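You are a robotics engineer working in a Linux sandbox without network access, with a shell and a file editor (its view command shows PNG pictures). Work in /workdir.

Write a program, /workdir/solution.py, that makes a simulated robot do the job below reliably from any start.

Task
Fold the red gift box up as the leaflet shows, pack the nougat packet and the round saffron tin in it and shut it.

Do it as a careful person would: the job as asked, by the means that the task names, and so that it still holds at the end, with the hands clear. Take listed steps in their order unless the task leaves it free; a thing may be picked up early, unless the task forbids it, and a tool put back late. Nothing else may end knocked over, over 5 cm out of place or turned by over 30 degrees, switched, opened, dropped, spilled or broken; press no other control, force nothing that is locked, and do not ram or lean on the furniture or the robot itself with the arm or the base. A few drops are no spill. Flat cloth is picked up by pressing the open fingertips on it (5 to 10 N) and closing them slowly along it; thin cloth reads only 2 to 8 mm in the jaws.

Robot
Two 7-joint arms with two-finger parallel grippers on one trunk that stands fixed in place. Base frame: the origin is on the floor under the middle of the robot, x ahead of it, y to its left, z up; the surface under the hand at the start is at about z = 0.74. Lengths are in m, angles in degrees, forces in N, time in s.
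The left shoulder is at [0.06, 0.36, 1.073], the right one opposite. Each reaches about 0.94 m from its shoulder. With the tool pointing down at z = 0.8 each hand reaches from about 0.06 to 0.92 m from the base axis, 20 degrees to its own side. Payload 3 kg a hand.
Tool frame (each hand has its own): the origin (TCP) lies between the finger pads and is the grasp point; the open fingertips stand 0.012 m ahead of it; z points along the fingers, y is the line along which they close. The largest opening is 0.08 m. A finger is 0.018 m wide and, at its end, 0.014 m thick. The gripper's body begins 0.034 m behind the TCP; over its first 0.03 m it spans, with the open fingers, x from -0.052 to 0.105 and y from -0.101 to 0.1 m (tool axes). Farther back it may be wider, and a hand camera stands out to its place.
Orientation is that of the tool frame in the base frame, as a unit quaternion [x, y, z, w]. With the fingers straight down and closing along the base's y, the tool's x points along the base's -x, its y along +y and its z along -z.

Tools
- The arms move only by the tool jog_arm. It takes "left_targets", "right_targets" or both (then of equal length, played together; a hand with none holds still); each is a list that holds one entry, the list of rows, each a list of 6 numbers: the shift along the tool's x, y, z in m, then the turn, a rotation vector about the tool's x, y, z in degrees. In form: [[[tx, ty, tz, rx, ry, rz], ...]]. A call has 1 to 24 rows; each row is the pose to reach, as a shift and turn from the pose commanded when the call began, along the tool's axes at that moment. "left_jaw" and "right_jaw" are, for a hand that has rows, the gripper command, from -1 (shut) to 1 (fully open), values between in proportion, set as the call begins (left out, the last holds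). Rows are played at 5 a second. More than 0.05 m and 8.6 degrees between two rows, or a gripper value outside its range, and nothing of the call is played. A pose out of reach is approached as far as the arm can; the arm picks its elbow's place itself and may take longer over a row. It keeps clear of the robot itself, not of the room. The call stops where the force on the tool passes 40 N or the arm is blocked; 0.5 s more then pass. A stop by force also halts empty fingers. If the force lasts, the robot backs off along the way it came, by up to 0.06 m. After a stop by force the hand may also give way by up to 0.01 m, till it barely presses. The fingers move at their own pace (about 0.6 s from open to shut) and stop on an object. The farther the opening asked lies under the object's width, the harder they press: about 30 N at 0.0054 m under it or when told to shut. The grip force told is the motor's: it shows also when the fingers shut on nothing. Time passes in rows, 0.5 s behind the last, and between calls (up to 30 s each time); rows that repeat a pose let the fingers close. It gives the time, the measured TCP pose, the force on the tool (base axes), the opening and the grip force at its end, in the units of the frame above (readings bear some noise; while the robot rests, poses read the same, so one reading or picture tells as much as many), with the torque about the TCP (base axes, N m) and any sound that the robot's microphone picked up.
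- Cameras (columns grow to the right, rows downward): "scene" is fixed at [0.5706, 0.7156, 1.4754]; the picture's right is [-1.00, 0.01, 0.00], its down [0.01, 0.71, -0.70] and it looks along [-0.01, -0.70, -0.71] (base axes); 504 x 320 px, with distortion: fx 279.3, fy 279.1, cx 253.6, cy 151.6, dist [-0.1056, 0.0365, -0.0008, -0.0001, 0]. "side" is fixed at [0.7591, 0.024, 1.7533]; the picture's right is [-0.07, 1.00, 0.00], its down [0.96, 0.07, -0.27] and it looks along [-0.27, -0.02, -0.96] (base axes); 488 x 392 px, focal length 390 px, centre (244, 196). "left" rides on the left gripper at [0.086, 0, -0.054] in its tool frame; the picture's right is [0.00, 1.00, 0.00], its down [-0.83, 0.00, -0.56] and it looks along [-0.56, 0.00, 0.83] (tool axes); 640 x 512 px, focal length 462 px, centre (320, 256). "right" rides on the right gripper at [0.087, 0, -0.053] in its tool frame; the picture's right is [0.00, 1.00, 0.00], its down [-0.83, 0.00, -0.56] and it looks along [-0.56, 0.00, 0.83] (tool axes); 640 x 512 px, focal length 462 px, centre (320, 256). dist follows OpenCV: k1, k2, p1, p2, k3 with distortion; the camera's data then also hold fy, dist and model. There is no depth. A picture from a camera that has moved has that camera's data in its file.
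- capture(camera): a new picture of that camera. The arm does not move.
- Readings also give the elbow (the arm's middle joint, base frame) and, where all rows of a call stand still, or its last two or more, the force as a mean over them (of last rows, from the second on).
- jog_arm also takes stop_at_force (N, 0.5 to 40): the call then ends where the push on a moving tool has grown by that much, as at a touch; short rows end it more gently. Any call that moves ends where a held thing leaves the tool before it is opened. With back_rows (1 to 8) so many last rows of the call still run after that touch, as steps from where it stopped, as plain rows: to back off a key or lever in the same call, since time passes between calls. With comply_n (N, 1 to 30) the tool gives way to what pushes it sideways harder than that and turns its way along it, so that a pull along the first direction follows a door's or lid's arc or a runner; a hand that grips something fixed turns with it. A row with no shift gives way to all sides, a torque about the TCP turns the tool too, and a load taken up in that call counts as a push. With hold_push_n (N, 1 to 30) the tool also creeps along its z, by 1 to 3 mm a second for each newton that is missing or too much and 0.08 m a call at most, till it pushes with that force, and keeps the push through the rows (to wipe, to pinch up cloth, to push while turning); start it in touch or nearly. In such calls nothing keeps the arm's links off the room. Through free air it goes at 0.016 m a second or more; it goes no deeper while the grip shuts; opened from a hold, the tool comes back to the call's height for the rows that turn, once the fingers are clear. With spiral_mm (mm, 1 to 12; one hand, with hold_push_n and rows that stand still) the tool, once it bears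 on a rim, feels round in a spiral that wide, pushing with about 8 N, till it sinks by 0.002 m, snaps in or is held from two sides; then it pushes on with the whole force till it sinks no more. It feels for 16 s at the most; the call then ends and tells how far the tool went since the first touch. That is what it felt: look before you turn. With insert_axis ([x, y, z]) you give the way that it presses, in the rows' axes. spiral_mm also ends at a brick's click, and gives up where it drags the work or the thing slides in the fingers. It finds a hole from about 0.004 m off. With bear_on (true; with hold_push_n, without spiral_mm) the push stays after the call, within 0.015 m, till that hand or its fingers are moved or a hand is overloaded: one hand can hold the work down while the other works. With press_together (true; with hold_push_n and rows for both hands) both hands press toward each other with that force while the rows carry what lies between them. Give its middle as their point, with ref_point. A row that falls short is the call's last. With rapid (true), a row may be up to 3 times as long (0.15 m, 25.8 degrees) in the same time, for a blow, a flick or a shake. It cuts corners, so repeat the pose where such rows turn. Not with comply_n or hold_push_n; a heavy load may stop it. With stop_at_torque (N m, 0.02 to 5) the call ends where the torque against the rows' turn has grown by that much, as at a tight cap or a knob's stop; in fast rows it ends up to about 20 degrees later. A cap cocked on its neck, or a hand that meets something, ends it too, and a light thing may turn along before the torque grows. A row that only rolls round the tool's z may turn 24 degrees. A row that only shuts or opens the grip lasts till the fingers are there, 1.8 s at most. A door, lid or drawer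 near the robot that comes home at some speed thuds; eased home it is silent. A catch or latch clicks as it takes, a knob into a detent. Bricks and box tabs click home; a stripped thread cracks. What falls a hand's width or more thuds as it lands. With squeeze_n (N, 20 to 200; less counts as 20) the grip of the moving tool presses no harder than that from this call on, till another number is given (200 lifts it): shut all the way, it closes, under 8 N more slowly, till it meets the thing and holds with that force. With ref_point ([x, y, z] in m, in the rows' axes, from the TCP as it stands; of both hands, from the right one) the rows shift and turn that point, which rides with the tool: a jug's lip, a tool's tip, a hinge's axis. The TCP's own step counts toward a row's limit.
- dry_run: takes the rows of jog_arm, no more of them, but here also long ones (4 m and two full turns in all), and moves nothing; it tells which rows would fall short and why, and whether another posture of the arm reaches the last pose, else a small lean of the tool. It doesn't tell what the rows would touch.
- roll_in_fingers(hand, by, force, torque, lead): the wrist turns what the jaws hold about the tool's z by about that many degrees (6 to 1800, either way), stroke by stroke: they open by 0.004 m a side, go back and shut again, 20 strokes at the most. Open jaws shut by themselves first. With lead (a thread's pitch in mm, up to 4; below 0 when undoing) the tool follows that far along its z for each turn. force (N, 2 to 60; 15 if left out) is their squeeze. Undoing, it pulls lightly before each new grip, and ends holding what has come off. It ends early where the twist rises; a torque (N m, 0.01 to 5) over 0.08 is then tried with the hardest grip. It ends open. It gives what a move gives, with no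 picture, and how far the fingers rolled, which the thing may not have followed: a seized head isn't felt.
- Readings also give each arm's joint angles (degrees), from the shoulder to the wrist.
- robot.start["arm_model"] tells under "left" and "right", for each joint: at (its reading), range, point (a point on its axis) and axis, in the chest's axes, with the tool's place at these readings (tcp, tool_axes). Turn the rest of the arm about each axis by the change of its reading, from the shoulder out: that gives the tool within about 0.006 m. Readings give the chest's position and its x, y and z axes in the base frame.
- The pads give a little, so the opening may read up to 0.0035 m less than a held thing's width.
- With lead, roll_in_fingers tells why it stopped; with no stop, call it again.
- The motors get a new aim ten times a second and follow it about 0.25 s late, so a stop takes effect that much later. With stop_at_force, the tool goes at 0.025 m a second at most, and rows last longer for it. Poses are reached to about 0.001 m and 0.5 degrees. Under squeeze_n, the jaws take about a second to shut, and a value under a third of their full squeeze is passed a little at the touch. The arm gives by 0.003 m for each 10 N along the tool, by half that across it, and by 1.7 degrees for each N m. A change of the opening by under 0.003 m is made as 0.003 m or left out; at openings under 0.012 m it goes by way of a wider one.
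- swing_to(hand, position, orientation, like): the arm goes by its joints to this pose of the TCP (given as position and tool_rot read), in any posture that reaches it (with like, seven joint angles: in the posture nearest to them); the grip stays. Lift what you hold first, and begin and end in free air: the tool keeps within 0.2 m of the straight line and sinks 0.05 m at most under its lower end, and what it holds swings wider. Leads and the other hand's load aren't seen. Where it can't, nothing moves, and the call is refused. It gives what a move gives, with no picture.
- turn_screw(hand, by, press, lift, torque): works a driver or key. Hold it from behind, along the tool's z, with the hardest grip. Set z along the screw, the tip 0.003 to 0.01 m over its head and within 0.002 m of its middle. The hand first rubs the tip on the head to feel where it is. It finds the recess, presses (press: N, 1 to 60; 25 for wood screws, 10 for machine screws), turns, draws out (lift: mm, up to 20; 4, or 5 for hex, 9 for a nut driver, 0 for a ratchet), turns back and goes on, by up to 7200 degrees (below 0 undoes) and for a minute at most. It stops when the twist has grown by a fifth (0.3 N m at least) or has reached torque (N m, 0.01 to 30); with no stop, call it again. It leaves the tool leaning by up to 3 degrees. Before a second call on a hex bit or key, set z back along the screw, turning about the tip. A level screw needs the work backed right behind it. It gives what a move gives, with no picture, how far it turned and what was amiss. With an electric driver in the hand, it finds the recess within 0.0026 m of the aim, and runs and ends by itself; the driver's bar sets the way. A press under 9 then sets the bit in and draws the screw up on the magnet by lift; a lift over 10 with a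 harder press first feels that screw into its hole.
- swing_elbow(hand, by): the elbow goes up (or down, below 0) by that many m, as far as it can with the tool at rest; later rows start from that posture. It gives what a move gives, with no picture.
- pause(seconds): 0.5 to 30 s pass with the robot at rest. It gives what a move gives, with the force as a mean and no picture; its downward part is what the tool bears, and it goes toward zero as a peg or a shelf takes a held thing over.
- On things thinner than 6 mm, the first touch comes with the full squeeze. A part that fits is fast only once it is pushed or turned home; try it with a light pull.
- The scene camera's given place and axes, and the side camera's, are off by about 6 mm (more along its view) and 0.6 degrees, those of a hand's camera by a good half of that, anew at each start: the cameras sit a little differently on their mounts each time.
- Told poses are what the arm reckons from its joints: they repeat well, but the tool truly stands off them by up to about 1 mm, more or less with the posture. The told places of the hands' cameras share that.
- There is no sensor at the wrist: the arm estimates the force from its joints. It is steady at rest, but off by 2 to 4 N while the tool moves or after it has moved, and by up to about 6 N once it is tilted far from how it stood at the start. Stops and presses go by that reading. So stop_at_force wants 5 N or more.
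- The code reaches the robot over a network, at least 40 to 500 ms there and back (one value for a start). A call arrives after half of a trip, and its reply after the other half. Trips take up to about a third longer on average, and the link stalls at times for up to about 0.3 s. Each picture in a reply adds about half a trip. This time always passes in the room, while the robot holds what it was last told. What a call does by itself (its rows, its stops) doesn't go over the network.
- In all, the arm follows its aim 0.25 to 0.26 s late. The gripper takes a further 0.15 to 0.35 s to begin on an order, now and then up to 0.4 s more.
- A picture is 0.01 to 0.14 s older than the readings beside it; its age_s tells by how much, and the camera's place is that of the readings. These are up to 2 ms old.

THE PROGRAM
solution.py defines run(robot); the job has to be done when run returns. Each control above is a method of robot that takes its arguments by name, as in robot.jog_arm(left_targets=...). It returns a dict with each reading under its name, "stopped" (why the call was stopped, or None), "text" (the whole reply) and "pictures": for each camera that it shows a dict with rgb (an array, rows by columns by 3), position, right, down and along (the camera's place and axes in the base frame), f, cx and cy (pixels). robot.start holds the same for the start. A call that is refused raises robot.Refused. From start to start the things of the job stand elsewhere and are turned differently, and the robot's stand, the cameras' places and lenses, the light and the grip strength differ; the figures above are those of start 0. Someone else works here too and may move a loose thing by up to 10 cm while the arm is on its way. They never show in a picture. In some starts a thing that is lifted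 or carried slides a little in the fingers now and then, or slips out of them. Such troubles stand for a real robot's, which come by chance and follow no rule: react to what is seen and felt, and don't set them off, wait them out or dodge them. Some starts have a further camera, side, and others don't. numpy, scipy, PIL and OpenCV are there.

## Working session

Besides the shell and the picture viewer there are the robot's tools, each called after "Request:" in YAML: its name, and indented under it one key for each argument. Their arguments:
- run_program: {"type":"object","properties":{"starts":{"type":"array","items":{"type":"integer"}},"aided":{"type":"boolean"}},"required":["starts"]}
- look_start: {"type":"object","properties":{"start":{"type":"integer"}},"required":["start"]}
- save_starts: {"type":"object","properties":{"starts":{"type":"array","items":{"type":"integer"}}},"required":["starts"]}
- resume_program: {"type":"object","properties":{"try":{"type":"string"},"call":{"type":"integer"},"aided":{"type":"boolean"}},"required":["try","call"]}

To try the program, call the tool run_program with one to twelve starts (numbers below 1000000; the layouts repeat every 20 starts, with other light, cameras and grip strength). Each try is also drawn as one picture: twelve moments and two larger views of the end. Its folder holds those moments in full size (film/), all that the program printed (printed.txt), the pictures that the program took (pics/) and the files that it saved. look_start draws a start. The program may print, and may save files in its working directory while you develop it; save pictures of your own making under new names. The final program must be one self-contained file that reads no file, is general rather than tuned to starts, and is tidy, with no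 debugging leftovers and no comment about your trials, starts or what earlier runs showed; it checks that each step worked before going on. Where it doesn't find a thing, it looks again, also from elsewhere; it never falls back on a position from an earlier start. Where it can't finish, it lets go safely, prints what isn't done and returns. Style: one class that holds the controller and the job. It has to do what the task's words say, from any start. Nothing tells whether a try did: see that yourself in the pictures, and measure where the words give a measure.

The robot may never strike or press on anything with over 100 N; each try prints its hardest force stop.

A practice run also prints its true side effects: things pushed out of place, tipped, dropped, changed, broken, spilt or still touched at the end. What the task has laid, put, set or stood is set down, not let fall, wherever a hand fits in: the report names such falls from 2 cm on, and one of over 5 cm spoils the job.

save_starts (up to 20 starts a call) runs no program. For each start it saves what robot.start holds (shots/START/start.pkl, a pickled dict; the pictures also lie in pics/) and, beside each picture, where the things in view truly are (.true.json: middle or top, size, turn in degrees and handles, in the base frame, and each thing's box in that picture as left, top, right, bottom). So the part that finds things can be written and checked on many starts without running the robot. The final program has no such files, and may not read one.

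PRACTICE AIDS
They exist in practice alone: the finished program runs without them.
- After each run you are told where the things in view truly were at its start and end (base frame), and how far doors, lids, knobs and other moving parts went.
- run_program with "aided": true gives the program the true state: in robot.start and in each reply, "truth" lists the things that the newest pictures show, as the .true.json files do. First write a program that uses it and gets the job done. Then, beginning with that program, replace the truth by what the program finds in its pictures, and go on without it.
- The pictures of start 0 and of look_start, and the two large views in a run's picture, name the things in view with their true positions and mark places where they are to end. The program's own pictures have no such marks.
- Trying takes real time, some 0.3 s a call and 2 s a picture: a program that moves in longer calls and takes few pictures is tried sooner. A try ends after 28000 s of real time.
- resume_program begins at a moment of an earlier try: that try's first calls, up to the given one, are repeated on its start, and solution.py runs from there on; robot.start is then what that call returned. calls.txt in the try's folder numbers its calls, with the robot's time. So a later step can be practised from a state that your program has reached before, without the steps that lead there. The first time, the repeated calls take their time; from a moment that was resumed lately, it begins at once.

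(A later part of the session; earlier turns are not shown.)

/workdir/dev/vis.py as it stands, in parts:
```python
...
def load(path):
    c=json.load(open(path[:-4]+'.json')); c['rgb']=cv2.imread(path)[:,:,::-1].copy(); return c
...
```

```bash
cd /workdir; ls; ls dev tmp runs; cat dev/lib.py; cat dev/ops.py; cat solution.py
```

```text
dev
pics
runs
shots
solution.py
start0
tmp
dev:
__pycache__
fake.py
geom.py
kin.py
lib.py
ops.py
out.sh
show.py
vis.py

runs:
002_start6
003_start6
004_start6
005_start6
006_start6
007_start6
008_start6
009_start6
010_start6
011_start13
012_start13
013_start13
014_start13
015_start13
016_start13
017_start13
018_start13
019_start13
020_start13
021_start13
022_start13
023_start13
024_start13
025_start13

tmp:
a.png
all_left.png
all_right.png
all_scene.png
all_side.png
b.png
chain.py
dry.py
k1.py
map.py
st
tab.py
import numpy as np, time, pickle
from scipy.spatial.transform import Rotation as Rot
np.set_printoptions(precision=1,suppress=True,linewidth=200)
HANDS=('left','right')
def rot(ax,deg): return Rot.from_euler(ax,deg,degrees=True).as_matrix()
DOWN=np.diag([-1.,1,-1])
SHORT={'front wall':'F','back wall':'B','lid':'lid','tuck flap':'tuck','left front ear':'LFe','right front ear':'RFe','left back ear':'LBe','right back ear':'RBe','left outer wall':'Lo','left wall top':'Lt','left inner wall':'Li','right outer wall':'Ro','right wall top':'Rt','right inner wall':'Ri','left lid wing':'Lw','right lid wing':'Rw'}
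class Dev:
    """Poses are (p, R); p in mm in the box frame, z=0 on the table."""
    def __init__(s, robot):
        s.r=robot; s.last=robot.start; s.n=0
        s.cmd={h:s.meas(h) for h in HANDS}
        s.org=np.array([0,0,.74]); s.Rb=np.eye(3); s.log=[]
        s.truth={}; s.see(robot.start)
        try: s.cmd,s.org,s.Rb=pickle.load(open(s.key(),'rb')); print('state restored')
        except Exception: s.frame()
    def key(s): return '/workdir/tmp/st/%.1f_%.4f_%.4f.pkl'%(s.last['t'],sum(s.last['left_position']),sum(s.last['right_position']))
    def save(s): pickle.dump((s.cmd,s.org,s.Rb),open(s.key(),'wb'))
    def see(s,r):
        if 'truth' in r:
            s.now={t['name']:t for t in r['truth']}; s.truth.update(s.now)
    def frame(s):
        b=s.truth['red gift box']
        yaw=b['yaw']
        s.org=np.array([*b['centre'][:2],.74]); s.Rb=rot('z',yaw)
    def meas(s,h):
        return np.array(s.last[h+'_position']),Rot.from_quat(s.last[h+'_tool_rot']).as_matrix()
    def world(s,pose): return s.org+s.Rb@np.array(pose[0],float)/1000, s.Rb@pose[1]
    def local(s,pose): return s.Rb.T@(pose[0]-s.org)*1000, s.Rb.T@pose[1]
    def here(s,h): return s.local(s.cmd[h])
    def move(s,left=None,right=None,step=40,turn=8,tag='',world=False,quiet=False,**kw):
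        ways={h:[w if world else s.world(w) for w in v] for h,v in(('left',left),('right',right)) if v is not None}
        n=max(len(v) for v in ways.values())
        for v in ways.values(): v+= [v[-1]]*(n-len(v))
        path={h:[] for h in ways}; prev={h:s.cmd[h] for h in ways}
        for i in range(n):
            rv={h:Rot.from_matrix(prev[h][1].T@ways[h][i][1]).as_rotvec(degrees=True) for h in ways}
            k=int(np.ceil(max(max(np.linalg.norm(ways[h][i][0]-prev[h][0])*1000/step,np.linalg.norm(rv[h])/turn,1e-6) for h in ways)-1e-9))
            for h in ways:
                for j in range(1,k+1):
                    path[h].append((prev[h][0]+(ways[h][i][0]-prev[h][0])*j/k,prev[h][1]@Rot.from_rotvec(rv[h]*j/k,degrees=True).as_matrix()))
                prev[h]=ways[h][i]
        N=len(path[h])
        for a in range(0,N,24):
            args=dict(kw)
            for h in ways:
                p0,R0=s.cmd[h]
                args[h+'_targets']=[[[float(x) for x in(*(R0.T@(p-p0)),*Rot.from_matrix(R0.T@R).as_rotvec(degrees=True))] for p,R in path[h][a:a+24]]]
            s.last=s.r.jog_arm(**args); s.n+=1; s.see(s.last)
            for h in ways: s.cmd[h]=path[h][a:a+24][-1]
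            if s.last['stopped']:
                s.report(tag,ways); print('   STOP',s.last['stopped'])
                for h in ways: s.cmd[h]=s.meas(h)
                return False
            s.extra(); s.save()
            if 'out of reach' in s.last['text']:
                s.report(tag,ways); s.joints(); raise SystemExit
        if not quiet: s.report(tag,ways)
        return True
    def extra(s):
        known=('t:','left_','right_','chest','left joints','right joints','stops so far')
        for l in s.last['text'].split('\n'):
            if not l.startswith(known): print('   >>',l[:300])
    def report(s,tag,hs):
        o='#%d %.0fs %s'%(s.n,s.last['t'],tag)
        for h in hs:
            p,R=s.local(s.meas(h)); c,Rc=s.local(s.cmd[h])
            o+=' | %s p%s e%s F%s w%.1f'%(h[0],p.round(0).astype(int),p-c,(s.Rb.T@s.last[h+'_force']).round(0).astype(int),s.last[h+'_grip_width']*1000)+' q'+' '.join('%.0f'%q for q in s.last[h+'_joint angles'])
        print(o); s.state()
    def state(s):
        b=s.now.get('red gift box'); o='      '
        if b: o+='box %s yaw%+.0f tilt%.0f '%((s.Rb.T@(b['centre']-s.org)*1000).round(0),(b['yaw']-np.degrees(np.arctan2(s.Rb[1,0],s.Rb[0,0]))+180)%360-180,b['tilt'])
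        for k,v in SHORT.items():
            t=s.now.get('red gift box '+k)
            if t and abs(t['now'])>.5: o+='%s=%.0f '%(v,t['now'])
        print(o)
    def snap(s,*cams):
        for c in cams:
            r=s.r.capture(camera=c); s.n+=1; s.see(r); print('   pic',s.n,c)
    def wait(s,t):
        s.last=s.r.pause(seconds=t); s.n+=1; s.see(s.last); s.report('pause',())
    def joints(s):
        for h in HANDS: print('   ',h,s.last[h+'_joint angles'])
def tool(cam,tilt=0,roll=0):
    """Fingers down, camera side toward azimuth cam; tilt>0 leans the hand's body toward the camera side, roll>0 toward the tool's +y."""
    return rot('z',cam+180)@DOWN@rot('y',-tilt)@rot('x',roll)
def at(tip,R,off=(0,0,12)):
    """Pose that puts the tool point off (mm) at tip."""
    return np.array(tip,float)-R@np.array(off,float),R
def hull(w=80):
    """Corner points of fingers, body and camera, tool frame, mm."""
    P=[(x,s*y,z) for s in(-1,1) for x in(-9,9) for y,z in((w/2,12),(w/2+14,12),(w/2+26,-34))]
    P+=[(x,y,z) for x,z in((-20,-34),(20,-34),(-32,-55),(32,-55),(-32,-100),(32,-100)) for y in(-101,101)]
    P+=[(x,y,z) for x,z in((68,-66),(104,-42),(116,-61)) for y in(-22,22)]
    return np.array(P,float)
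_move=Dev.move
def checked(s,left=None,right=None,**kw):
    if not kw.get('world'):
        for h,v in(('left',left),('right',right)):
            w=kw.get(h+'_jaw'); w=s.last[h+'_grip_width']*1000 if w is None else (w+1)*40
            for p,R in v or []:
                z=(hull(w)@R.T+p)[:,2]
                if z[:12].min()<-10 or z[12:].min()<3: print('!!! LOW',h,p,z[:12].min(),z[12:].min()); raise SystemExit
    return _move(s,left=left,right=right,**kw)
Dev.move=checked
STATION=(np.array([.47,.28,.74]),-65)
def station(d):
    d.org=STATION[0].copy(); d.Rb=rot('z',STATION[1])
def bring(d):
    yaw=d.truth['red gift box']['yaw']
    RL=tool(180); RR=tool(0)
    L=lambda o,z: at((-83.5-o,238+o,z),RL); R=lambda o,z: at((144+o,-72-o,z),RR)
    d.move(left=[L(8,150),L(8,10)],right=[R(8,150),R(8,10)],left_jaw=-1,right_jaw=-1,quiet=True)
    Z=.7; d.move(left=[L(8,Z)],right=[R(8,Z)],step=1.5,tag='down')
    d.move(left=[L(0,Z)],right=[R(0,Z)],step=3,quiet=True)
    o0=d.org.copy(); P=[];Q=[]
    for t in np.linspace(0,1,13)[1:]:
        d.org=o0+(STATION[0]-o0)*t; d.Rb=rot('z',yaw+(STATION[1]-yaw)*t)
        P.append(d.world(L(0,Z))); Q.append(d.world(R(0,Z)))
    d.move(left=P,right=Q,world=True,step=4,turn=5,tag='drag')
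    d.move(left=[L(3,4),L(4,100)],right=[R(3,4),R(4,100)],quiet=True)
    d.snap('side'); d.state(); d.joints()
def cs(a): a=np.radians(a); return np.cos(a),np.sin(a)
def touch(point,R,into,w=0):
    """Pose that puts the fingertips' foremost edge, seen along into, at point."""
    v=R.T@np.array(into,float); off=np.array([9*np.clip(v[0]*6,-1,1),(14+w/2)*np.clip(v[1]*6,-1,1),12])
    return at(point,R,off)
HAND={1:'right',-1:'left'}
def side(s,az,tilt=0,roll=0):
    """Orientation given for the right side (s=1), mirrored for the left."""
    return tool(az if s>0 else 180-az,tilt,roll*s)
def swing(d,h,pose,like):
    p,R=d.world(pose)
    d.last=d.r.swing_to(hand=h,position=[float(x) for x in p],orientation=[float(x) for x in Rot.from_matrix(R).as_quat()],like=list(like)); d.n+=1; d.see(d.last)
    d.cmd[h]=(p,R); d.extra(); d.save(); d.report('swing',[h])
from dev.lib import *
LIKE={'left':[-60,45,55,140,-70,62,-30],'right':[20,40,20,95,-15,50,-60]}
def ready(d):
    for s in(-1,1): swing(d,HAND[s],at((s*200,0,200),side(s,0)),LIKE[HAND[s]])
def hold(d,s):
    h=HAND[s]; R=side(s,0,20); P=lambda z: touch((s*172,0,z),R,(0,0,-1),0)
    d.move(**{h:[at((s*190,0,110),R),P(8)],h+'_jaw':.5},quiet=True)
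    d.move(**{h:[P(-5.5)]},step=1.5,tag='hold')
def unhold(d,s):
    h=HAND[s]; p,R=d.here(h); d.move(**{h:[(p+(0,0,15),R),(p+(s*30,0,110),R)]},quiet=True)
def edge(d,h,E,r,stop=90):
    """E(u,z): pose with the finger's outer face u from the hinge; r: flap length."""
    d.move(**{h:[E(r+8,6)],h+'_jaw':-1},quiet=True)
    d.move(**{h:[E(r+8,-1)]},step=1.5,quiet=True); z0=d.local(d.meas(h))[0][2]-12
    d.move(**{h:[E(r+8,z0-2),E(r-2,z0-2)]},step=2,tag='edge'); z0-=1
    d.move(**{h:[E((r-2)*cs(a)[0],z0+(r-2)*cs(a)[1]) for a in(3,6,10,15,20,30,40,50,60,70,80,90) if a<=stop]},tag='lifted')
    return z0
def backwall(d):
    x=0; R=tool(180)
    E=lambda u,z: at((x,228+u,z),R,(0,-14,12))
    d.move(left=[E(61,100)],left_jaw=-1,quiet=True)
    edge(d,'left',E,53)
    G=lambda y,z: at((x,y,z),R)
    d.move(left=[G(275,40),G(298,30),G(298,62)],step=12,quiet=True)
    d.move(left=[G(262,62),G(262,28),G(250,28),G(238,30),G(226,30)],left_jaw=-.15,step=10,quiet=True)
    d.move(left=[G(226,30)]*4,left_jaw=-1,squeeze_n=20,tag='grip')
    def H(B,f):
        h=np.array([x,56+62*cs(B)[0]+110*cs(B+f)[0],1+62*cs(B)[1]+110*cs(B+f)[1]])
        return at(h,rot('x',np.clip(B-30,90,110)-90)@R,(0,0,12+22))
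    d.move(left=[H(0,f) for f in(5,15,25)]+[H(B,25 if B<120 else 20) for B in range(10,141,10)]+[H(146,20)],step=25,tag='over')
    d.move(left=[H(B,20) for B in(140,130,120,110,100)]+[H(90,15),H(83,8)],step=25,quiet=True)
    p,Rr=d.here('left')
    d.move(left=[(p,Rr)]*3+[(p+(0,0,50),Rr)],left_jaw=0,tag='let go')
def frontwall(d):
    x=-25; R=tool(180)
    E=lambda u,z: at((x,-56-u,z),R,(0,14,12))
    d.move(left=[E(20,250),E(68,150)],left_jaw=-1,quiet=True)
    z0=edge(d,'left',E,60)
    A=lambda a,r: E(r*cs(a)[0],z0+r*cs(a)[1])
    d.move(left=[A(a,r) for a,r in((100,54),(110,51),(120,48),(130,46),(140,45),(147,45))],tag='over')
    d.move(left=[A(a,r) for a,r in((130,46),(110,51),(90,54),(70,56),(60,70))]+[E(40,90)],tag='off')
def frontear(d,s):
    h=HAND[s]; R=side(s,0); z=23
    def P(e,L,gap=0,z=z,w=50):
        c,n=cs(e); p=np.array([s*(83.5+L*c+(1+gap)*n),-59+L*n-(1+gap)*c,z])
        return at(p,R,(-9*np.clip(n*3,-1,1),-s*(w/2+7+7*np.clip(c*3,-1,1)),12))
    d.move(**{h:[P(0,38,10,90),P(0,38,10)],h+'_jaw':.25},quiet=True)
    d.move(**{h:[P(e,38) for e in range(0,136,15)]},step=10,tag='swept')
    pinch=at((s*47,-50,z),R)
    d.move(**{h:[pinch]*3,h+'_jaw':14/40-1},step=10,tag='pinch')
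    d.move(**{h:[P(e,38) for e in(135,120,105,90,75)]+[P(75,40,5,90)],h+'_jaw':.25},step=12,tag='off')
def backear(d,s):
    h=HAND[s]; w=50; z=28
    def P(e,L,gap=0,z=z):
        t=min(max(e,0),90); R=side(s,-t,np.interp(e,(0,20,70),(28,26,12)))
        c,n=cs(e); p=np.array([s*(83.5+L*c+(1+gap)*n),59.5-L*n+(1+gap)*c,z])
        return at(p,R,(-9*np.clip((e-90)/20,0,1),-s*w/2,12))
    d.move(**{h:[at((s*190,-70,95),side(s,0,15)),P(0,95,8,70),P(0,85,8),P(0,42,8)],h+'_jaw':w/40-1},tag='behind ear')
    for es in((0,15,30,45,60,75,90),(105,120,135,150),(160,),(170,),(180,)):
        d.move(**{h:[P(e,42 if e<100 else 38) for e in es]},step=10,tag='e%d'%es[-1])
    d.move(**{h:[P(e,40) for e in(160,140,120,100,80,70)]+[P(70,45,5,100)]},step=12,tag='off')
import sys; sys.path.insert(0,'/workdir')
from dev.lib import *
def run(robot):
    d=Dev(robot); frontwall(d); frontear(d,-1); backear(d,-1); d.snap('scene','side')
```

```bash
cd /workdir; cat dev/kin.py dev/fake.py tmp/dry.py dev/geom.py dev/vis.py dev/show.py dev/out.sh
```

```text
import numpy as np,pickle
from scipy.spatial.transform import Rotation as Rot
M=pickle.load(open('/workdir/shots/0/start.pkl','rb'))['arm_model']; CH=np.array([0,0,1.0732])
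def rv(a,t):
    K=np.array([[0,-a[2],a[1]],[a[2],0,-a[0]],[-a[1],a[0],0]]); return np.eye(3)+np.sin(t)*K+(1-np.cos(t))*K@K
def fk(h,q):
    m=M[h]; R=np.eye(3); t=np.zeros(3); P=[];A=[];Rs=[]
    for i in range(7):
        p=R@m['point'][i]+t; a=R@m['axis'][i]; a/=np.linalg.norm(a); P.append(p+CH); A.append(a)
        Q=rv(a,np.radians(q[i]-m['at'][i])); R=Q@R; t=Q@(t-p)+p
    p=R@m['tcp']+t+CH; T=R@np.array(m['tool_axes']).T
    J=np.array([np.r_[np.cross(A[i],p-P[i]),A[i]] for i in range(7)]).T
    return p,T,J,np.array(P),np.array(A)
def step(h,q,pose,it=6):
    q=np.array(q,float)
    for _ in range(it):
        p,T,J,_,_=fk(h,q); e=np.r_[pose[0]-p,Rot.from_matrix(pose[1]@T.T).as_rotvec()]
        if np.abs(e).max()<2e-4: break
        d=J.T@np.linalg.solve(J@J.T+1e-5*np.eye(6),e); q+=np.degrees(d*min(1,.3/np.abs(d).max()))
    return q,np.abs(e).max()
def sigma(h,q):
    J=fk(h,q)[2].copy(); J[3:]*=.25; return np.linalg.svd(J,compute_uv=False)[-1]
def margin(h,q):
    r=np.array(M[h]['range']); return min((q-r[:,0]).min(),(r[:,1]-q).min())
def dense(poses,ds=.015,da=5):
    out=[poses[0]]
    for a,b in zip(poses,poses[1:]):
        w=Rot.from_matrix(a[1].T@b[1]).as_rotvec(); k=int(max(np.linalg.norm(b[0]-a[0])/ds,np.degrees(np.linalg.norm(w))/da))+1
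        out+=[(a[0]+(b[0]-a[0])*j/k,a[1]@Rot.from_rotvec(w*j/k).as_matrix()) for j in range(1,k+1)]
    return out
def follow(h,q,poses):
    Q=[]
    for P in dense([fk(h,q)[:2]]+poses): q,e=step(h,q,P); Q.append(q if e<3e-3 else q*np.nan)
    return np.array(Q)
def swivel(h,q,deg):
    pose=fk(h,q)[:2]
    for _ in range(int(abs(deg)/3)):
        p,T,J,P,A=fk(h,q); n=np.linalg.svd(J)[2][-1]; u=P[4]-P[0]; u/=np.linalg.norm(u)
        ve=sum(n[i]*np.cross(A[i],P[3]-P[i]) for i in range(3)); r=P[3]-P[0]; r-=u*(r@u); w=np.cross(r,ve)@u/(r@r)
        q,_=step(h,q+np.clip(n*3*np.sign(deg)/w,-15,15),pose)
    return q
import numpy as np
from dev.kin import *
def capsules(h,q):
    p,T,J,P,A=fk(h,q); z=T[:,2]; w=P[4]; f=A[4]*np.sign(A[4]@(w-P[3])); b=A[5]*(-1 if h=='left' else 1)
    C=[(P[0],P[2],.07),(P[3]-.05*A[3],P[3]+.05*A[3],.065),(w-.38*f,w-.24*f,.06),(w-.24*f+.03*b,w-.1*f+.08*b,.04),(w-.1*f+.08*b,w+.08*b,.052),(w,p-.207*z,.058),(p-.245*z,p-.12*z,.05),
       (p-.07*z-.07*T[:,1],p-.07*z+.07*T[:,1],.04),(p-.07*z,p-.06*z+.09*T[:,0],.028)]
    return np.array([np.r_[a+(b-a)*t,r] for a,b,r in C for t in np.linspace(0,1,5)])
def gap(ql,qr):
    a,b=capsules('left',ql),capsules('right',qr)
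    return (np.linalg.norm(a[:,None,:3]-b[None,:,:3],axis=2)-a[:,None,3]-b[None,:,3]).min()
class Fake:
    """Kinematics only: tells the worst conditioning, joint margin and arm gap of each call."""
    def __init__(s,box=(.47,.28,-65)):
        s.q={h:np.array(M[h]['at']) for h in M}; s.c={h:fk(h,s.q[h])[:2] for h in M}; s.w={h:.08 for h in M}; s.t=0; s.box=box; s.start=s.reply(); s.worst=[]
    def reply(s):
        r=dict(stopped=None,text='',t=s.t,truth=[dict(name='red gift box',centre=np.array([*s.box[:2],.741]),yaw=s.box[2],tilt=0)])
        for h in M: r.update({h+'_position':s.c[h][0],h+'_tool_rot':Rot.from_matrix(s.c[h][1]).as_quat(),h+'_force':np.zeros(3),h+'_grip_width':s.w[h],h+'_joint angles':s.q[h].round(1).tolist()})
        return r
    def jog_arm(s,**k):
        hs=[h for h in M if h+'_targets' in k]; c0=dict(s.c); sg=1;mg=999;gp=9;zl=9
        for i in range(len(k[hs[0]+'_targets'][0])):
            for h in hs:
                r=np.array(k[h+'_targets'][0][i]); s.c[h]=(c0[h][0]+c0[h][1]@r[:3],c0[h][1]@Rot.from_rotvec(r[3:],degrees=True).as_matrix())
                q=follow(h,s.q[h],[s.c[h]])[-1]
                if np.isnan(q[0]): print('!!! unreachable',h,s.c[h][0]); raise SystemExit
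                s.q[h]=q; sg=min(sg,sigma(h,q)); mg=min(mg,margin(h,q)); c=capsules(h,q)[:30]; zl=min(zl,(c[:,2]-c[:,3]).min())
            gp=min(gp,gap(s.q['left'],s.q['right'])); s.t+=.2
        for h in hs:
            if h+'_jaw' in k: s.w[h]=(k[h+'_jaw']+1)*.04
        s.t+=.7; s.worst.append((sg,mg,gp,zl)); return s.reply()
    def swing_to(s,hand,position,orientation,like):
        s.c[hand]=(np.array(position),Rot.from_quat(orientation).as_matrix()); s.q[hand]=follow(hand,np.array(like,float),[s.c[hand]])[-1]; s.t+=4; return s.reply()
    def capture(s,camera): return {}
    def pause(s,seconds): return s.reply()
    def tell(s,tag):
        w=np.array(s.worst).min(0); s.worst=[]
        print('%-14s t%.0f sigma %.3f margin %.0f gap %.0f low %.0f'%(tag,s.t,w[0],w[1],w[2]*1000,(w[3]-.74)*1000),*[np.round(s.q[h]).astype(int) for h in M],file=__import__('sys').stderr)
import sys,io,contextlib; sys.path.insert(0,'.')
from dev.ops import *; from dev.fake import *
Dev.save=lambda s:None
org=np.array([.47,.28,.74]); Rb=rot('z',-65)
for s,sws in((-1,(-45,-60,-75)),(1,(0,20,40))):
  h=HAND[s]; P=at((s*200,0,200),side(s,0)); q=follow(h,np.array(M[h]['at']),[(org+Rb@P[0]/1000,Rb@P[1])])[-1]
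  for sw in sws: q2=swivel(h,q,sw); print(h,sw,q2.round(0),fk(h,q2)[3][3].round(2).tolist())
for sw in(-45,-60,-75):
  P=at((-200,0,200),side(-1,0)); LIKE['left']=swivel('left',follow('left',np.array(M['left']['at']),[(org+Rb@P[0]/1000,Rb@P[1])])[-1],sw)
  print(sw,flush=True)
  with contextlib.redirect_stdout(io.StringIO()):
    f=Fake(); d=Dev(f); ready(d); hold(d,1)
    for n,op in(('back',backwall),('front',frontwall),('LFe',lambda d:frontear(d,-1)),('LBe',lambda d:backear(d,-1))): op(d); f.tell(n)
import numpy as np
HALF=[(0,-116),(83,-115),(109,-113),(133,-99),(133,-57),(148,-56),(210,-50),(212.5,-39),(212.5,39),(210,50),(148,56),(133,57),(133,99),(109,113),(83,116),(105,130),(122,148),(130,165),(130,201),(77,220),(72.5,228),(72.5,261),(66,275),(52,281),(0,281)]
OUT=np.array(HALF+[(-x,y) for x,y in HALF[::-1]],float)
def R2(a): a=np.radians(a); return np.array([[np.cos(a),-np.sin(a)],[np.sin(a),np.cos(a)]])
import cv2,json,numpy as np
def load(path):
    c=json.load(open(path[:-4]+'.json')); c['rgb']=cv2.imread(path)[:,:,::-1].copy(); return c
def project(c,P):
    d=np.asarray(P,float)-np.array(c['position'])
    x=d@np.array(c['right']);y=d@np.array(c['down']);z=d@np.array(c['along'])
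    x=x/z;y=y/z
    if 'dist' in c:
        k1,k2,p1,p2,k3=c['dist']; r2=x*x+y*y; k=1+k1*r2+k2*r2*r2+k3*r2**3
        x,y=x*k+2*p1*x*y+p2*(r2+2*x*x),y*k+p1*(r2+2*y*y)+2*p2*x*y
    return np.stack([c['cx']+c['f']*x,c['cy']+c.get('fy',c['f'])*y],-1)
def ortho(c,cx,cy,yaw,z,xr,yr,res):
    xs=np.arange(xr[0],xr[1],res); ys=np.arange(yr[1],yr[0],-res)
    X,Y=np.meshgrid(xs,ys); co,si=np.cos(np.radians(yaw)),np.sin(np.radians(yaw))
    P=np.stack([cx+co*X-si*Y,cy+si*X+co*Y,np.full_like(X,z)],-1)
    uv=project(c,P).astype(np.float32)-0.5
    return cv2.remap(c['rgb'],uv[...,0],uv[...,1],cv2.INTER_CUBIC)
import sys,cv2,glob,numpy as np
run=sorted(glob.glob('/workdir/runs/*'))[-1] if sys.argv[1]=='last' else glob.glob('/workdir/runs/%03d_*'%int(sys.argv[1]))[0]
fs=[]
if len(sys.argv)>2:
    for a in sys.argv[2:]: fs+=sorted(glob.glob(run+'/pics/%03d_*.png'%int(a))) if a.isdigit() else sorted(glob.glob(run+'/'+a))
else: fs=[f for f in sorted(glob.glob(run+'/pics/*.png')) if '/000_' not in f]
ims=[]
for f in fs:
    im=cv2.imread(f)
    if 'left' in f or 'right' in f: im=im[::-1,::-1].copy()
    k=min(640/im.shape[1],512/im.shape[0]); im=cv2.resize(im,None,fx=k,fy=k,interpolation=cv2.INTER_CUBIC)
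    o=np.zeros((512,640,3),np.uint8); o[:im.shape[0],:im.shape[1]]=im[:512,:640]
    cv2.putText(o,f.split('/')[-1][:-4],(5,20),0,.7,(0,255,255),2); ims.append(o)
c=min(len(ims),2 if len(ims)in(2,4) else 3)
while len(ims)%c: ims.append(np.zeros((512,640,3),np.uint8))
g=np.vstack([np.hstack(ims[i:i+c]) for i in range(0,len(ims),c)])
if len(ims)>4: g=cv2.resize(g,None,fx=.75,fy=.75,interpolation=cv2.INTER_AREA)
cv2.imwrite('/workdir/tmp/a.png',g)
#!/bin/bash
cat $(ls -d /workdir/runs/* | tail -1)/printed.txt
```

View /workdir/start0/pics/000_side.png

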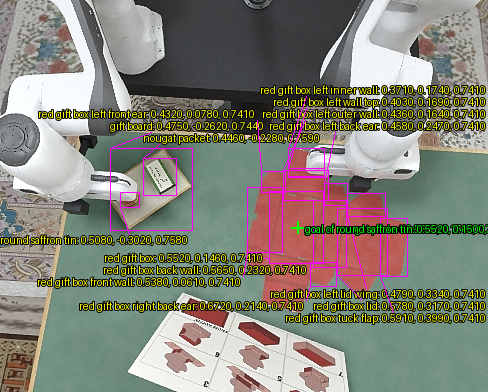

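```bash
cd /workdir; cat tmp/tab.py; python3 -c "
import sys; sys.path.insert(0,'.')
import json
t=json.load(open('shots/13/pics/000_side.true.json')) if __import__('os').path.exists('shots/13/pics/000_side.true.json') else None
import glob
print(glob.glob('shots/13/pics/*'))
print(json.dumps(t)[:5000])
"; cat runs/024_start13/printed.txt; cat runs/024_start13/calls.txt | cut -c1-150
```

```text
import json,glob,pickle,numpy as np
def things(s):
    T={}
    for f in glob.glob(f'shots/{s}/pics/*.true.json'):
        for t in json.load(open(f))['things']:
            T.setdefault(t['name'],t)
    return T
if __name__=='__main__':
  names=set()
  for s in range(20):
    T=things(s); names|=set(T)
    b=T['red gift box']
    d=pickle.load(open(f'shots/{s}/start.pkl','rb'))
    f=lambda n:(T[n]['centre'],T[n]['size'],T[n]['yaw']) if n in T else None
    print(s,b['centre'],b['size'],b['yaw'],'| N',f('nougat packet'),'| T',f('round saffron tin'),'| B',f('gift board'), len(d['pictures']))
  print(names)
  for s in range(20):
    T=things(s); b=T['red gift box']; c=np.array(b['centre']); y=np.radians(b['yaw']); R=np.array([[np.cos(y),np.sin(y),0],[-np.sin(y),np.cos(y),0],[0,0,1]])
    print('---',s, T['red gift box inside'])
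    if s<6:
      for n,t in sorted(T.items()):
        if 'pivot' in t: print('  %-32s'%n,'c',np.round(R@(t['centre']-c)*1000),'p',np.round(R@(t['pivot']-c)*1000),'ax',np.round(R@t['axis'],1),'h',[np.round(R@(h-c)*1000) for h in t.get('handles',[])],t['shut_open'])
['shots/13/pics/000_scene.png', 'shots/13/pics/000_left.json', 'shots/13/pics/000_left.png', 'shots/13/pics/000_side.true.json', 'shots/13/pics/000_scene.json', 'shots/13/pics/000_scene.true.json', 'shots/13/pics/000_right.true.json', 'shots/13/pics/000_right.png', 'shots/13/pics/000_left.true.json', 'shots/13/pics/000_side.json', 'shots/13/pics/000_right.json', 'shots/13/pics/000_side.png']
{"time_s": 0.0, "things": [{"name": "red gift box", "centre": [0.472, 0.203, 0.741], "size": [0.171, 0.112, 0.002], "yaw": -7.0, "tilt": 0, "foot_top_z": [0.74, 0.742], "box": [173, 158, 241, 233]}, {"name": "nougat packet", "centre": [0.494, -0.176, 0.759], "size": [0.085, 0.05, 0.02], "yaw": 118.0, "tilt": 0, "foot_top_z": [0.749, 0.769], "box": [333, 216, 372, 241]}, {"name": "red gift box inside", "top": [0.473, 0.207, 0.742], "size": [0.132, 0.086], "yaw": -7.0}, {"name": "round saffron tin", "centre": [0.576, -0.125, 0.758], "size": [0.051, 0.051, 0.018], "yaw": 130.0, "tilt": 0, "foot_top_z": [0.749, 0.767], "box": [330, 183, 349, 203]}, {"name": "gift board", "centre": [0.532, -0.152, 0.744], "size": [0.14, 0.2, 0.009], "yaw": 122.0, "tilt": 0, "foot_top_z": [0.74, 0.749], "box": [309, 177, 384, 257]}, {"name": "red gift box back wall", "centre": [0.483, 0.29, 0.741], "moves": "turns", "axis": [0.99, -0.13, 0.0], "pivot": [0.479, 0.259, 0.741], "now": -0.0, "shut_open": [90.0, 0.0], "box": [152, 152, 202, 214]}, {"name": "red gift box lid", "centre": [0.494, 0.375, 0.741], "moves": "turns", "axis": [0.99, -0.13, 0.0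], "pivot": [0.487, 0.32, 0.741], "now": 0.0, "shut_open": [90.0, 0.0], "box": [135, 168, 172, 202]}, {"name": "red gift box right back ear", "centre": [0.59, 0.274, 0.741], "handles": [[0.609, 0.268, 0.741]], "moves": "turns", "axis": [-0.13, -0.99, 0.0], "pivot": [0.566, 0.279, 0.741], "now": 0.0, "shut_open": [90.0, 0.0], "box": [187, 139, 210, 159]}, {"name": "red gift box left back ear", "centre": [0.376, 0.302, 0.741], "handles": [[0.356, 0.301, 0.741]], "moves": "turns", "axis": [0.13, 0.99, 0.0], "pivot": [0.401, 0.301, 0.741], "now": 0.0, "shut_open": [90.0, 0.0], "box": [149, 205, 173, 231]}, {"name": "red gift box right lid wing", "centre": [0.595, 0.363, 0.741], "handles": [[0.618, 0.371, 0.741]], "moves": "turns", "axis": [-0.13, -0.99, 0.0], "pivot": [0.571, 0.364, 0.741], "now": 0.0, "shut_open": [90.0, 0.0]}, {"name": "red gift box right outer wall", "centre": [0.588, 0.188, 0.741], "moves": "turns", "axis": [-0.13, -0.99, 0.0], "pivot": [0.557, 0.192, 0.741], "now": -0.0, "shut_open": [90.0, 0.0], "box": [203, 139, 251, 175]}, {"name": "red gift box left lid wing", "centre": [0.395, 0.389, 0.741], "handles": [[0.374, 0.403, 0.741]], "moves": "turns", "axis": [0.13, 0.99, 0.0], "pivot": [0.417, 0.384, 0.741], "now": 0.0, "shut_open": [90.0, 0.0], "box": [116, 193, 152, 213]}, {"name": "red gift box right front ear", "centre": [0.568, 0.105, 0.741], "handles": [[0.588, 0.106, 0.741]], "moves": "turns", "axis": [-0.13, -0.99, 0.0], "pivot": [0.543, 0.106, 0.741], "now": -0.0, "shut_open": [90.0, 0.0], "box": [242, 160, 265, 185]}, {"name": "red gift box left outer wall", "centre": [0.356, 0.218, 0.741], "moves": "turns", "axis": [0.13, 0.99, 0.0], "pivot": [0.387, 0.214, 0.741], "now": -0.0, "shut_open": [90.0, 0.0], "box": [162, 215, 212, 255]}, {"name": "red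 gift box right wall top", "centre": [0.621, 0.184, 0.741], "moves": "turns", "axis": [-0.13, -0.99, 0.0], "pivot": [0.619, 0.184, 0.741], "now": 0.0, "shut_open": [90.0, 0.0], "box": [214, 138, 251, 155]}, {"name": "red gift box tuck flap", "centre": [0.505, 0.457, 0.741], "handles": [[0.508, 0.477, 0.741]], "moves": "turns", "axis": [0.99, -0.13, 0.0], "pivot": [0.501, 0.429, 0.741], "now": -0.0, "shut_open": [90.0, 0.0], "box": [102, 151, 125, 169]}]}
#3 37s hold | r p[165.5   0.4  16. ] e[-0.2  0.4  7.4] a0.4 F[ 1.8 -3.  13.9] w59.7
      box [0. 0. 1.] yaw+0 tilt0 
#5 42s edge | l p[ -1.1 296.6  12.6] e[-1.1  3.6  1.9] a0.6 F[-1.5  9.4  1.5] w0.0
      box [-0. -1.  1.] yaw+1 tilt0 
#6 45s tuck | l p[  0.9 242.5  62.7] e[ 0.9  0.5 -0. ] a0.3 F[-1.   1.2  0. ] w0.0
      box [ 1. -3.  1.] yaw+1 tilt0 tuck=87 
#7 48s release | l p[  0.3 298.   74. ] e[0.3 0.  0. ] a0.3 F[-0.7 -0.1 -2.2] w0.0
      box [ 0. -2.  1.] yaw+1 tilt0 tuck=42 
#8 50s straddle | l p[  0.8 261.8  40.8] e[ 0.8 -0.2  0.8] a0.3 F[0.4 0.2 0. ] w33.9
      box [ 0. -2.  1.] yaw+1 tilt0 tuck=42 
#9 52s upright | l p[  1.  226.2  42. ] e[1.  0.2 0. ] a0.3 F[-0.7  2.8 -1. ] w34.2
      box [ 0. -2.  1.] yaw+1 tilt0 B=2 lid=3 tuck=60 
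#10 56s grip | l p[  1.2 226.3  41.9] e[ 1.2  0.3 -0.1] a0.4 F[ 1.4  0.2 -1.2] w2.0
      box [ 1. -1.  1.] yaw+1 tilt0 B=1 lid=4 tuck=84 
#11 58s lid | l p[  0.7 218.3  83.6] e[0.7 0.6 0.1] a0.6 F[ 1.5  1.7 -2.1] w2.0
      box [-0. -1.  2.] yaw+1 tilt0 B=12 lid=10 tuck=68 Ro=-1 
#12 60s B30 | l p[  0.6 172.8 157.8] e[ 0.6 -0.  -0.3] a0.6 F[ 2.1  2.3 -1.3] w2.0
      box [-0. -1.  5.] yaw+1 tilt0 B=39 lid=11 tuck=40 Ro=-4 Rt=2 Ri=2 
#13 62s B60 | l p[  1.2  96.  200.1] e[ 1.2 -0.6 -0.2] a0.6 F[ 1.   1.8 -2.3] w2.0
      box [-0. -1.  4.] yaw+1 tilt0 B=71 lid=8 tuck=11 Ro=-4 Rt=2 Ri=2 
#14 64s B90 | l p[  1.2   9.1 198.2] e[ 1.2 -0.4 -0.5] a0.4 F[ 1.5  2.2 -0.7] w2.0
      box [-0. -1.  3.] yaw+1 tilt1 B=101 lid=6 tuck=-18 Ro=-4 Rt=1 Ri=2 
#15 66s B120 | l p[  1.2 -58.9 160.9] e[ 1.2  0.4 -0.5] a0.1 F[1.7 2.3 0.1] w2.0
      box [-0. -1.  3.] yaw+1 tilt1 B=129 lid=4 tuck=-43 LFe=1 Ro=-5 Rt=2 Ri=2 
#16 69s B140 | l p[   2.3 -105.9  112.8] e[2.3 1.3 0.5] a0.2 F[ 4.1  3.3 -0.2] w2.0
      box [-1. -2.  4.] yaw+1 tilt2 B=143 lid=13 tuck=-45 LFe=2 RBe=-3 Ro=-7 Rt=2 Ri=3 
#17 71s B150 | l p[   2.8 -118.4   84. ] e[2.8 2.9 0.3] a0.3 F[6.2 6.9 0.6] w2.0
      box [-1. -2.  4.] yaw+1 tilt2 B=146 lid=24 tuck=-53 LFe=2 RBe=-9 Ro=-7 Rt=2 Ri=3 
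    left [16.9, 1.1, 2.5, 163.1, -100.5, 17.3, 51.5]
    right [17.5, 53.6, 28.0, 97.4, -5.8, 28.8, -74.7]
#18 75s back | l p[  0.7  61.8 208. ] e[ 0.7  0.1 -0.5] a0.5 F[ 1.1  2.2 -2.9] w2.0
      box [-1. -1.  7.] yaw+1 tilt1 B=83 lid=8 tuck=-1 LBe=-1 RBe=-1 Ro=-6 Rt=2 Ri=3 
#19 77s let go | l p[  0.1  61.6 269.1] e[ 0.1 -0.   0.6] a0.4 F[ 1.2  1.7 -1.5] w40.0
      box [-1. -1.  1.] yaw+1 tilt0 B=79 lid=8 tuck=-1 LBe=-1 RBe=-1 
#20 82s behind ear | l p[-130.2   43.5   30.2] e[ 1.   0.  -0.4] a0.2 F[2.5 1.  0.2] w49.9
      box [-1. -1.  1.] yaw+1 tilt0 B=79 LFe=1 LBe=-1 RBe=-1 
   pic 21 scene
#22 87s e45 | l p[-99.7   9.5  30.7] e[0.5 0.6 0.1] a0.5 F[ 0.6  2.  -0.6] w49.9
      box [-1. -1.  1.] yaw+1 tilt0 B=89 LFe=1 LBe=43 RBe=-1 
#23 89s e90 | l p[-59.2  12.6  30.9] e[0.3 0.7 0.3] a0.3 F[-0.1  1.5  1.8] w49.9
      box [-1. -1.  1.] yaw+1 tilt0 B=87 lid=8 LFe=1 LBe=94 RBe=-1 
#24 91s e135 | l p[-31.2  18.6  26.2] e[ 1.1  0.3 -0.2] a0.2 F[0.8 1.6 1.9] w49.9
      box [-1. -1.  1.] yaw+1 tilt0 B=81 lid=8 LBe=140 RBe=-1 
#25 92s e150 | l p[-25.5  26.3  26.6] e[0.6 0.3 0.2] a0.1 F[0.4 2.9 1.8] w49.9
      box [-1. -1.  1.] yaw+1 tilt0 B=71 lid=8 LBe=151 RBe=-1 
#26 93s e160 | l p[-22.   32.5  27.1] e[1.2 0.6 0.7] a0.1 F[-0.   1.2  1.3] w49.9
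      box [-1. -1.  1.] yaw+1 tilt0 B=69 lid=8 LBe=159 RBe=-1 
#27 94s e170 | l p[-20.1  38.2  27.1] e[ 1.1 -0.2  0.7] a0.2 F[0.4 0.8 0.5] w49.9
      box [-1. -1.  1.] yaw+1 tilt0 B=68 lid=8 LBe=167 RBe=-1 
#28 95s e180 | l p[-19.8  45.   26.7] e[0.7 0.1 0.3] a0.1 F[1.7 0.6 0.3] w49.9
      box [-1. -1.  1.] yaw+1 tilt0 B=59 lid=7 LBe=172 RBe=-1 
   pic 29 scene
    left [96.3, -85.1, -110.4, 149.6, -134.1, 77.7, 97.7]
    right [17.6, 53.6, 27.9, 97.4, -5.7, 28.7, -74.4]
#30 101s off | l p[-82.3   5.4 110.6] e[ 0.6 -0.1  0. ] a0.5 F[ 1.5  2.5 -1.5] w49.9
      box [-1. -1.  1.] yaw+1 tilt0 B=60 lid=7 LFe=1 LBe=97 RBe=-1 
1 5.7 s jog_arm
2 7.2 s jog_arm
3 9.6 s jog_arm
4 11.5 s jog_arm
5 17.2 s jog_arm
6 23.1 s jog_arm
7 27.7 s jog_arm
8 29.4 s jog_arm
9 31.6 s jog_arm
10 33.8 s jog_arm
11 36.8 s jog_arm
12 39.5 s jog_arm
13 41.6 s jog_arm
14 45.1 s jog_arm
15 47.8 s jog_arm
16 50.0 s jog_arm
17 52.4 s jog_arm
18 56.1 s jog_arm
19 57.6 s jog_arm
20 60.1 s jog_arm
21 62.4 s jog_arm
22 64.5 s jog_arm
23 66.4 s jog_arm
24 69.3 s jog_arm
25 70.8 s jog_arm
26 74.6 s jog_arm
27 77.2 s jog_arm
28 81.8 s jog_arm
29 82.3 s capture
30 86.7 s jog_arm
31 88.9 s jog_arm
32 90.7 s jog_arm
33 91.8 s jog_arm
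34 93.0 s jog_arm
35 94.1 s jog_arm
36 95.3 s jog_arm
37 95.9 s capture
38 101.2 s jog_arm
```

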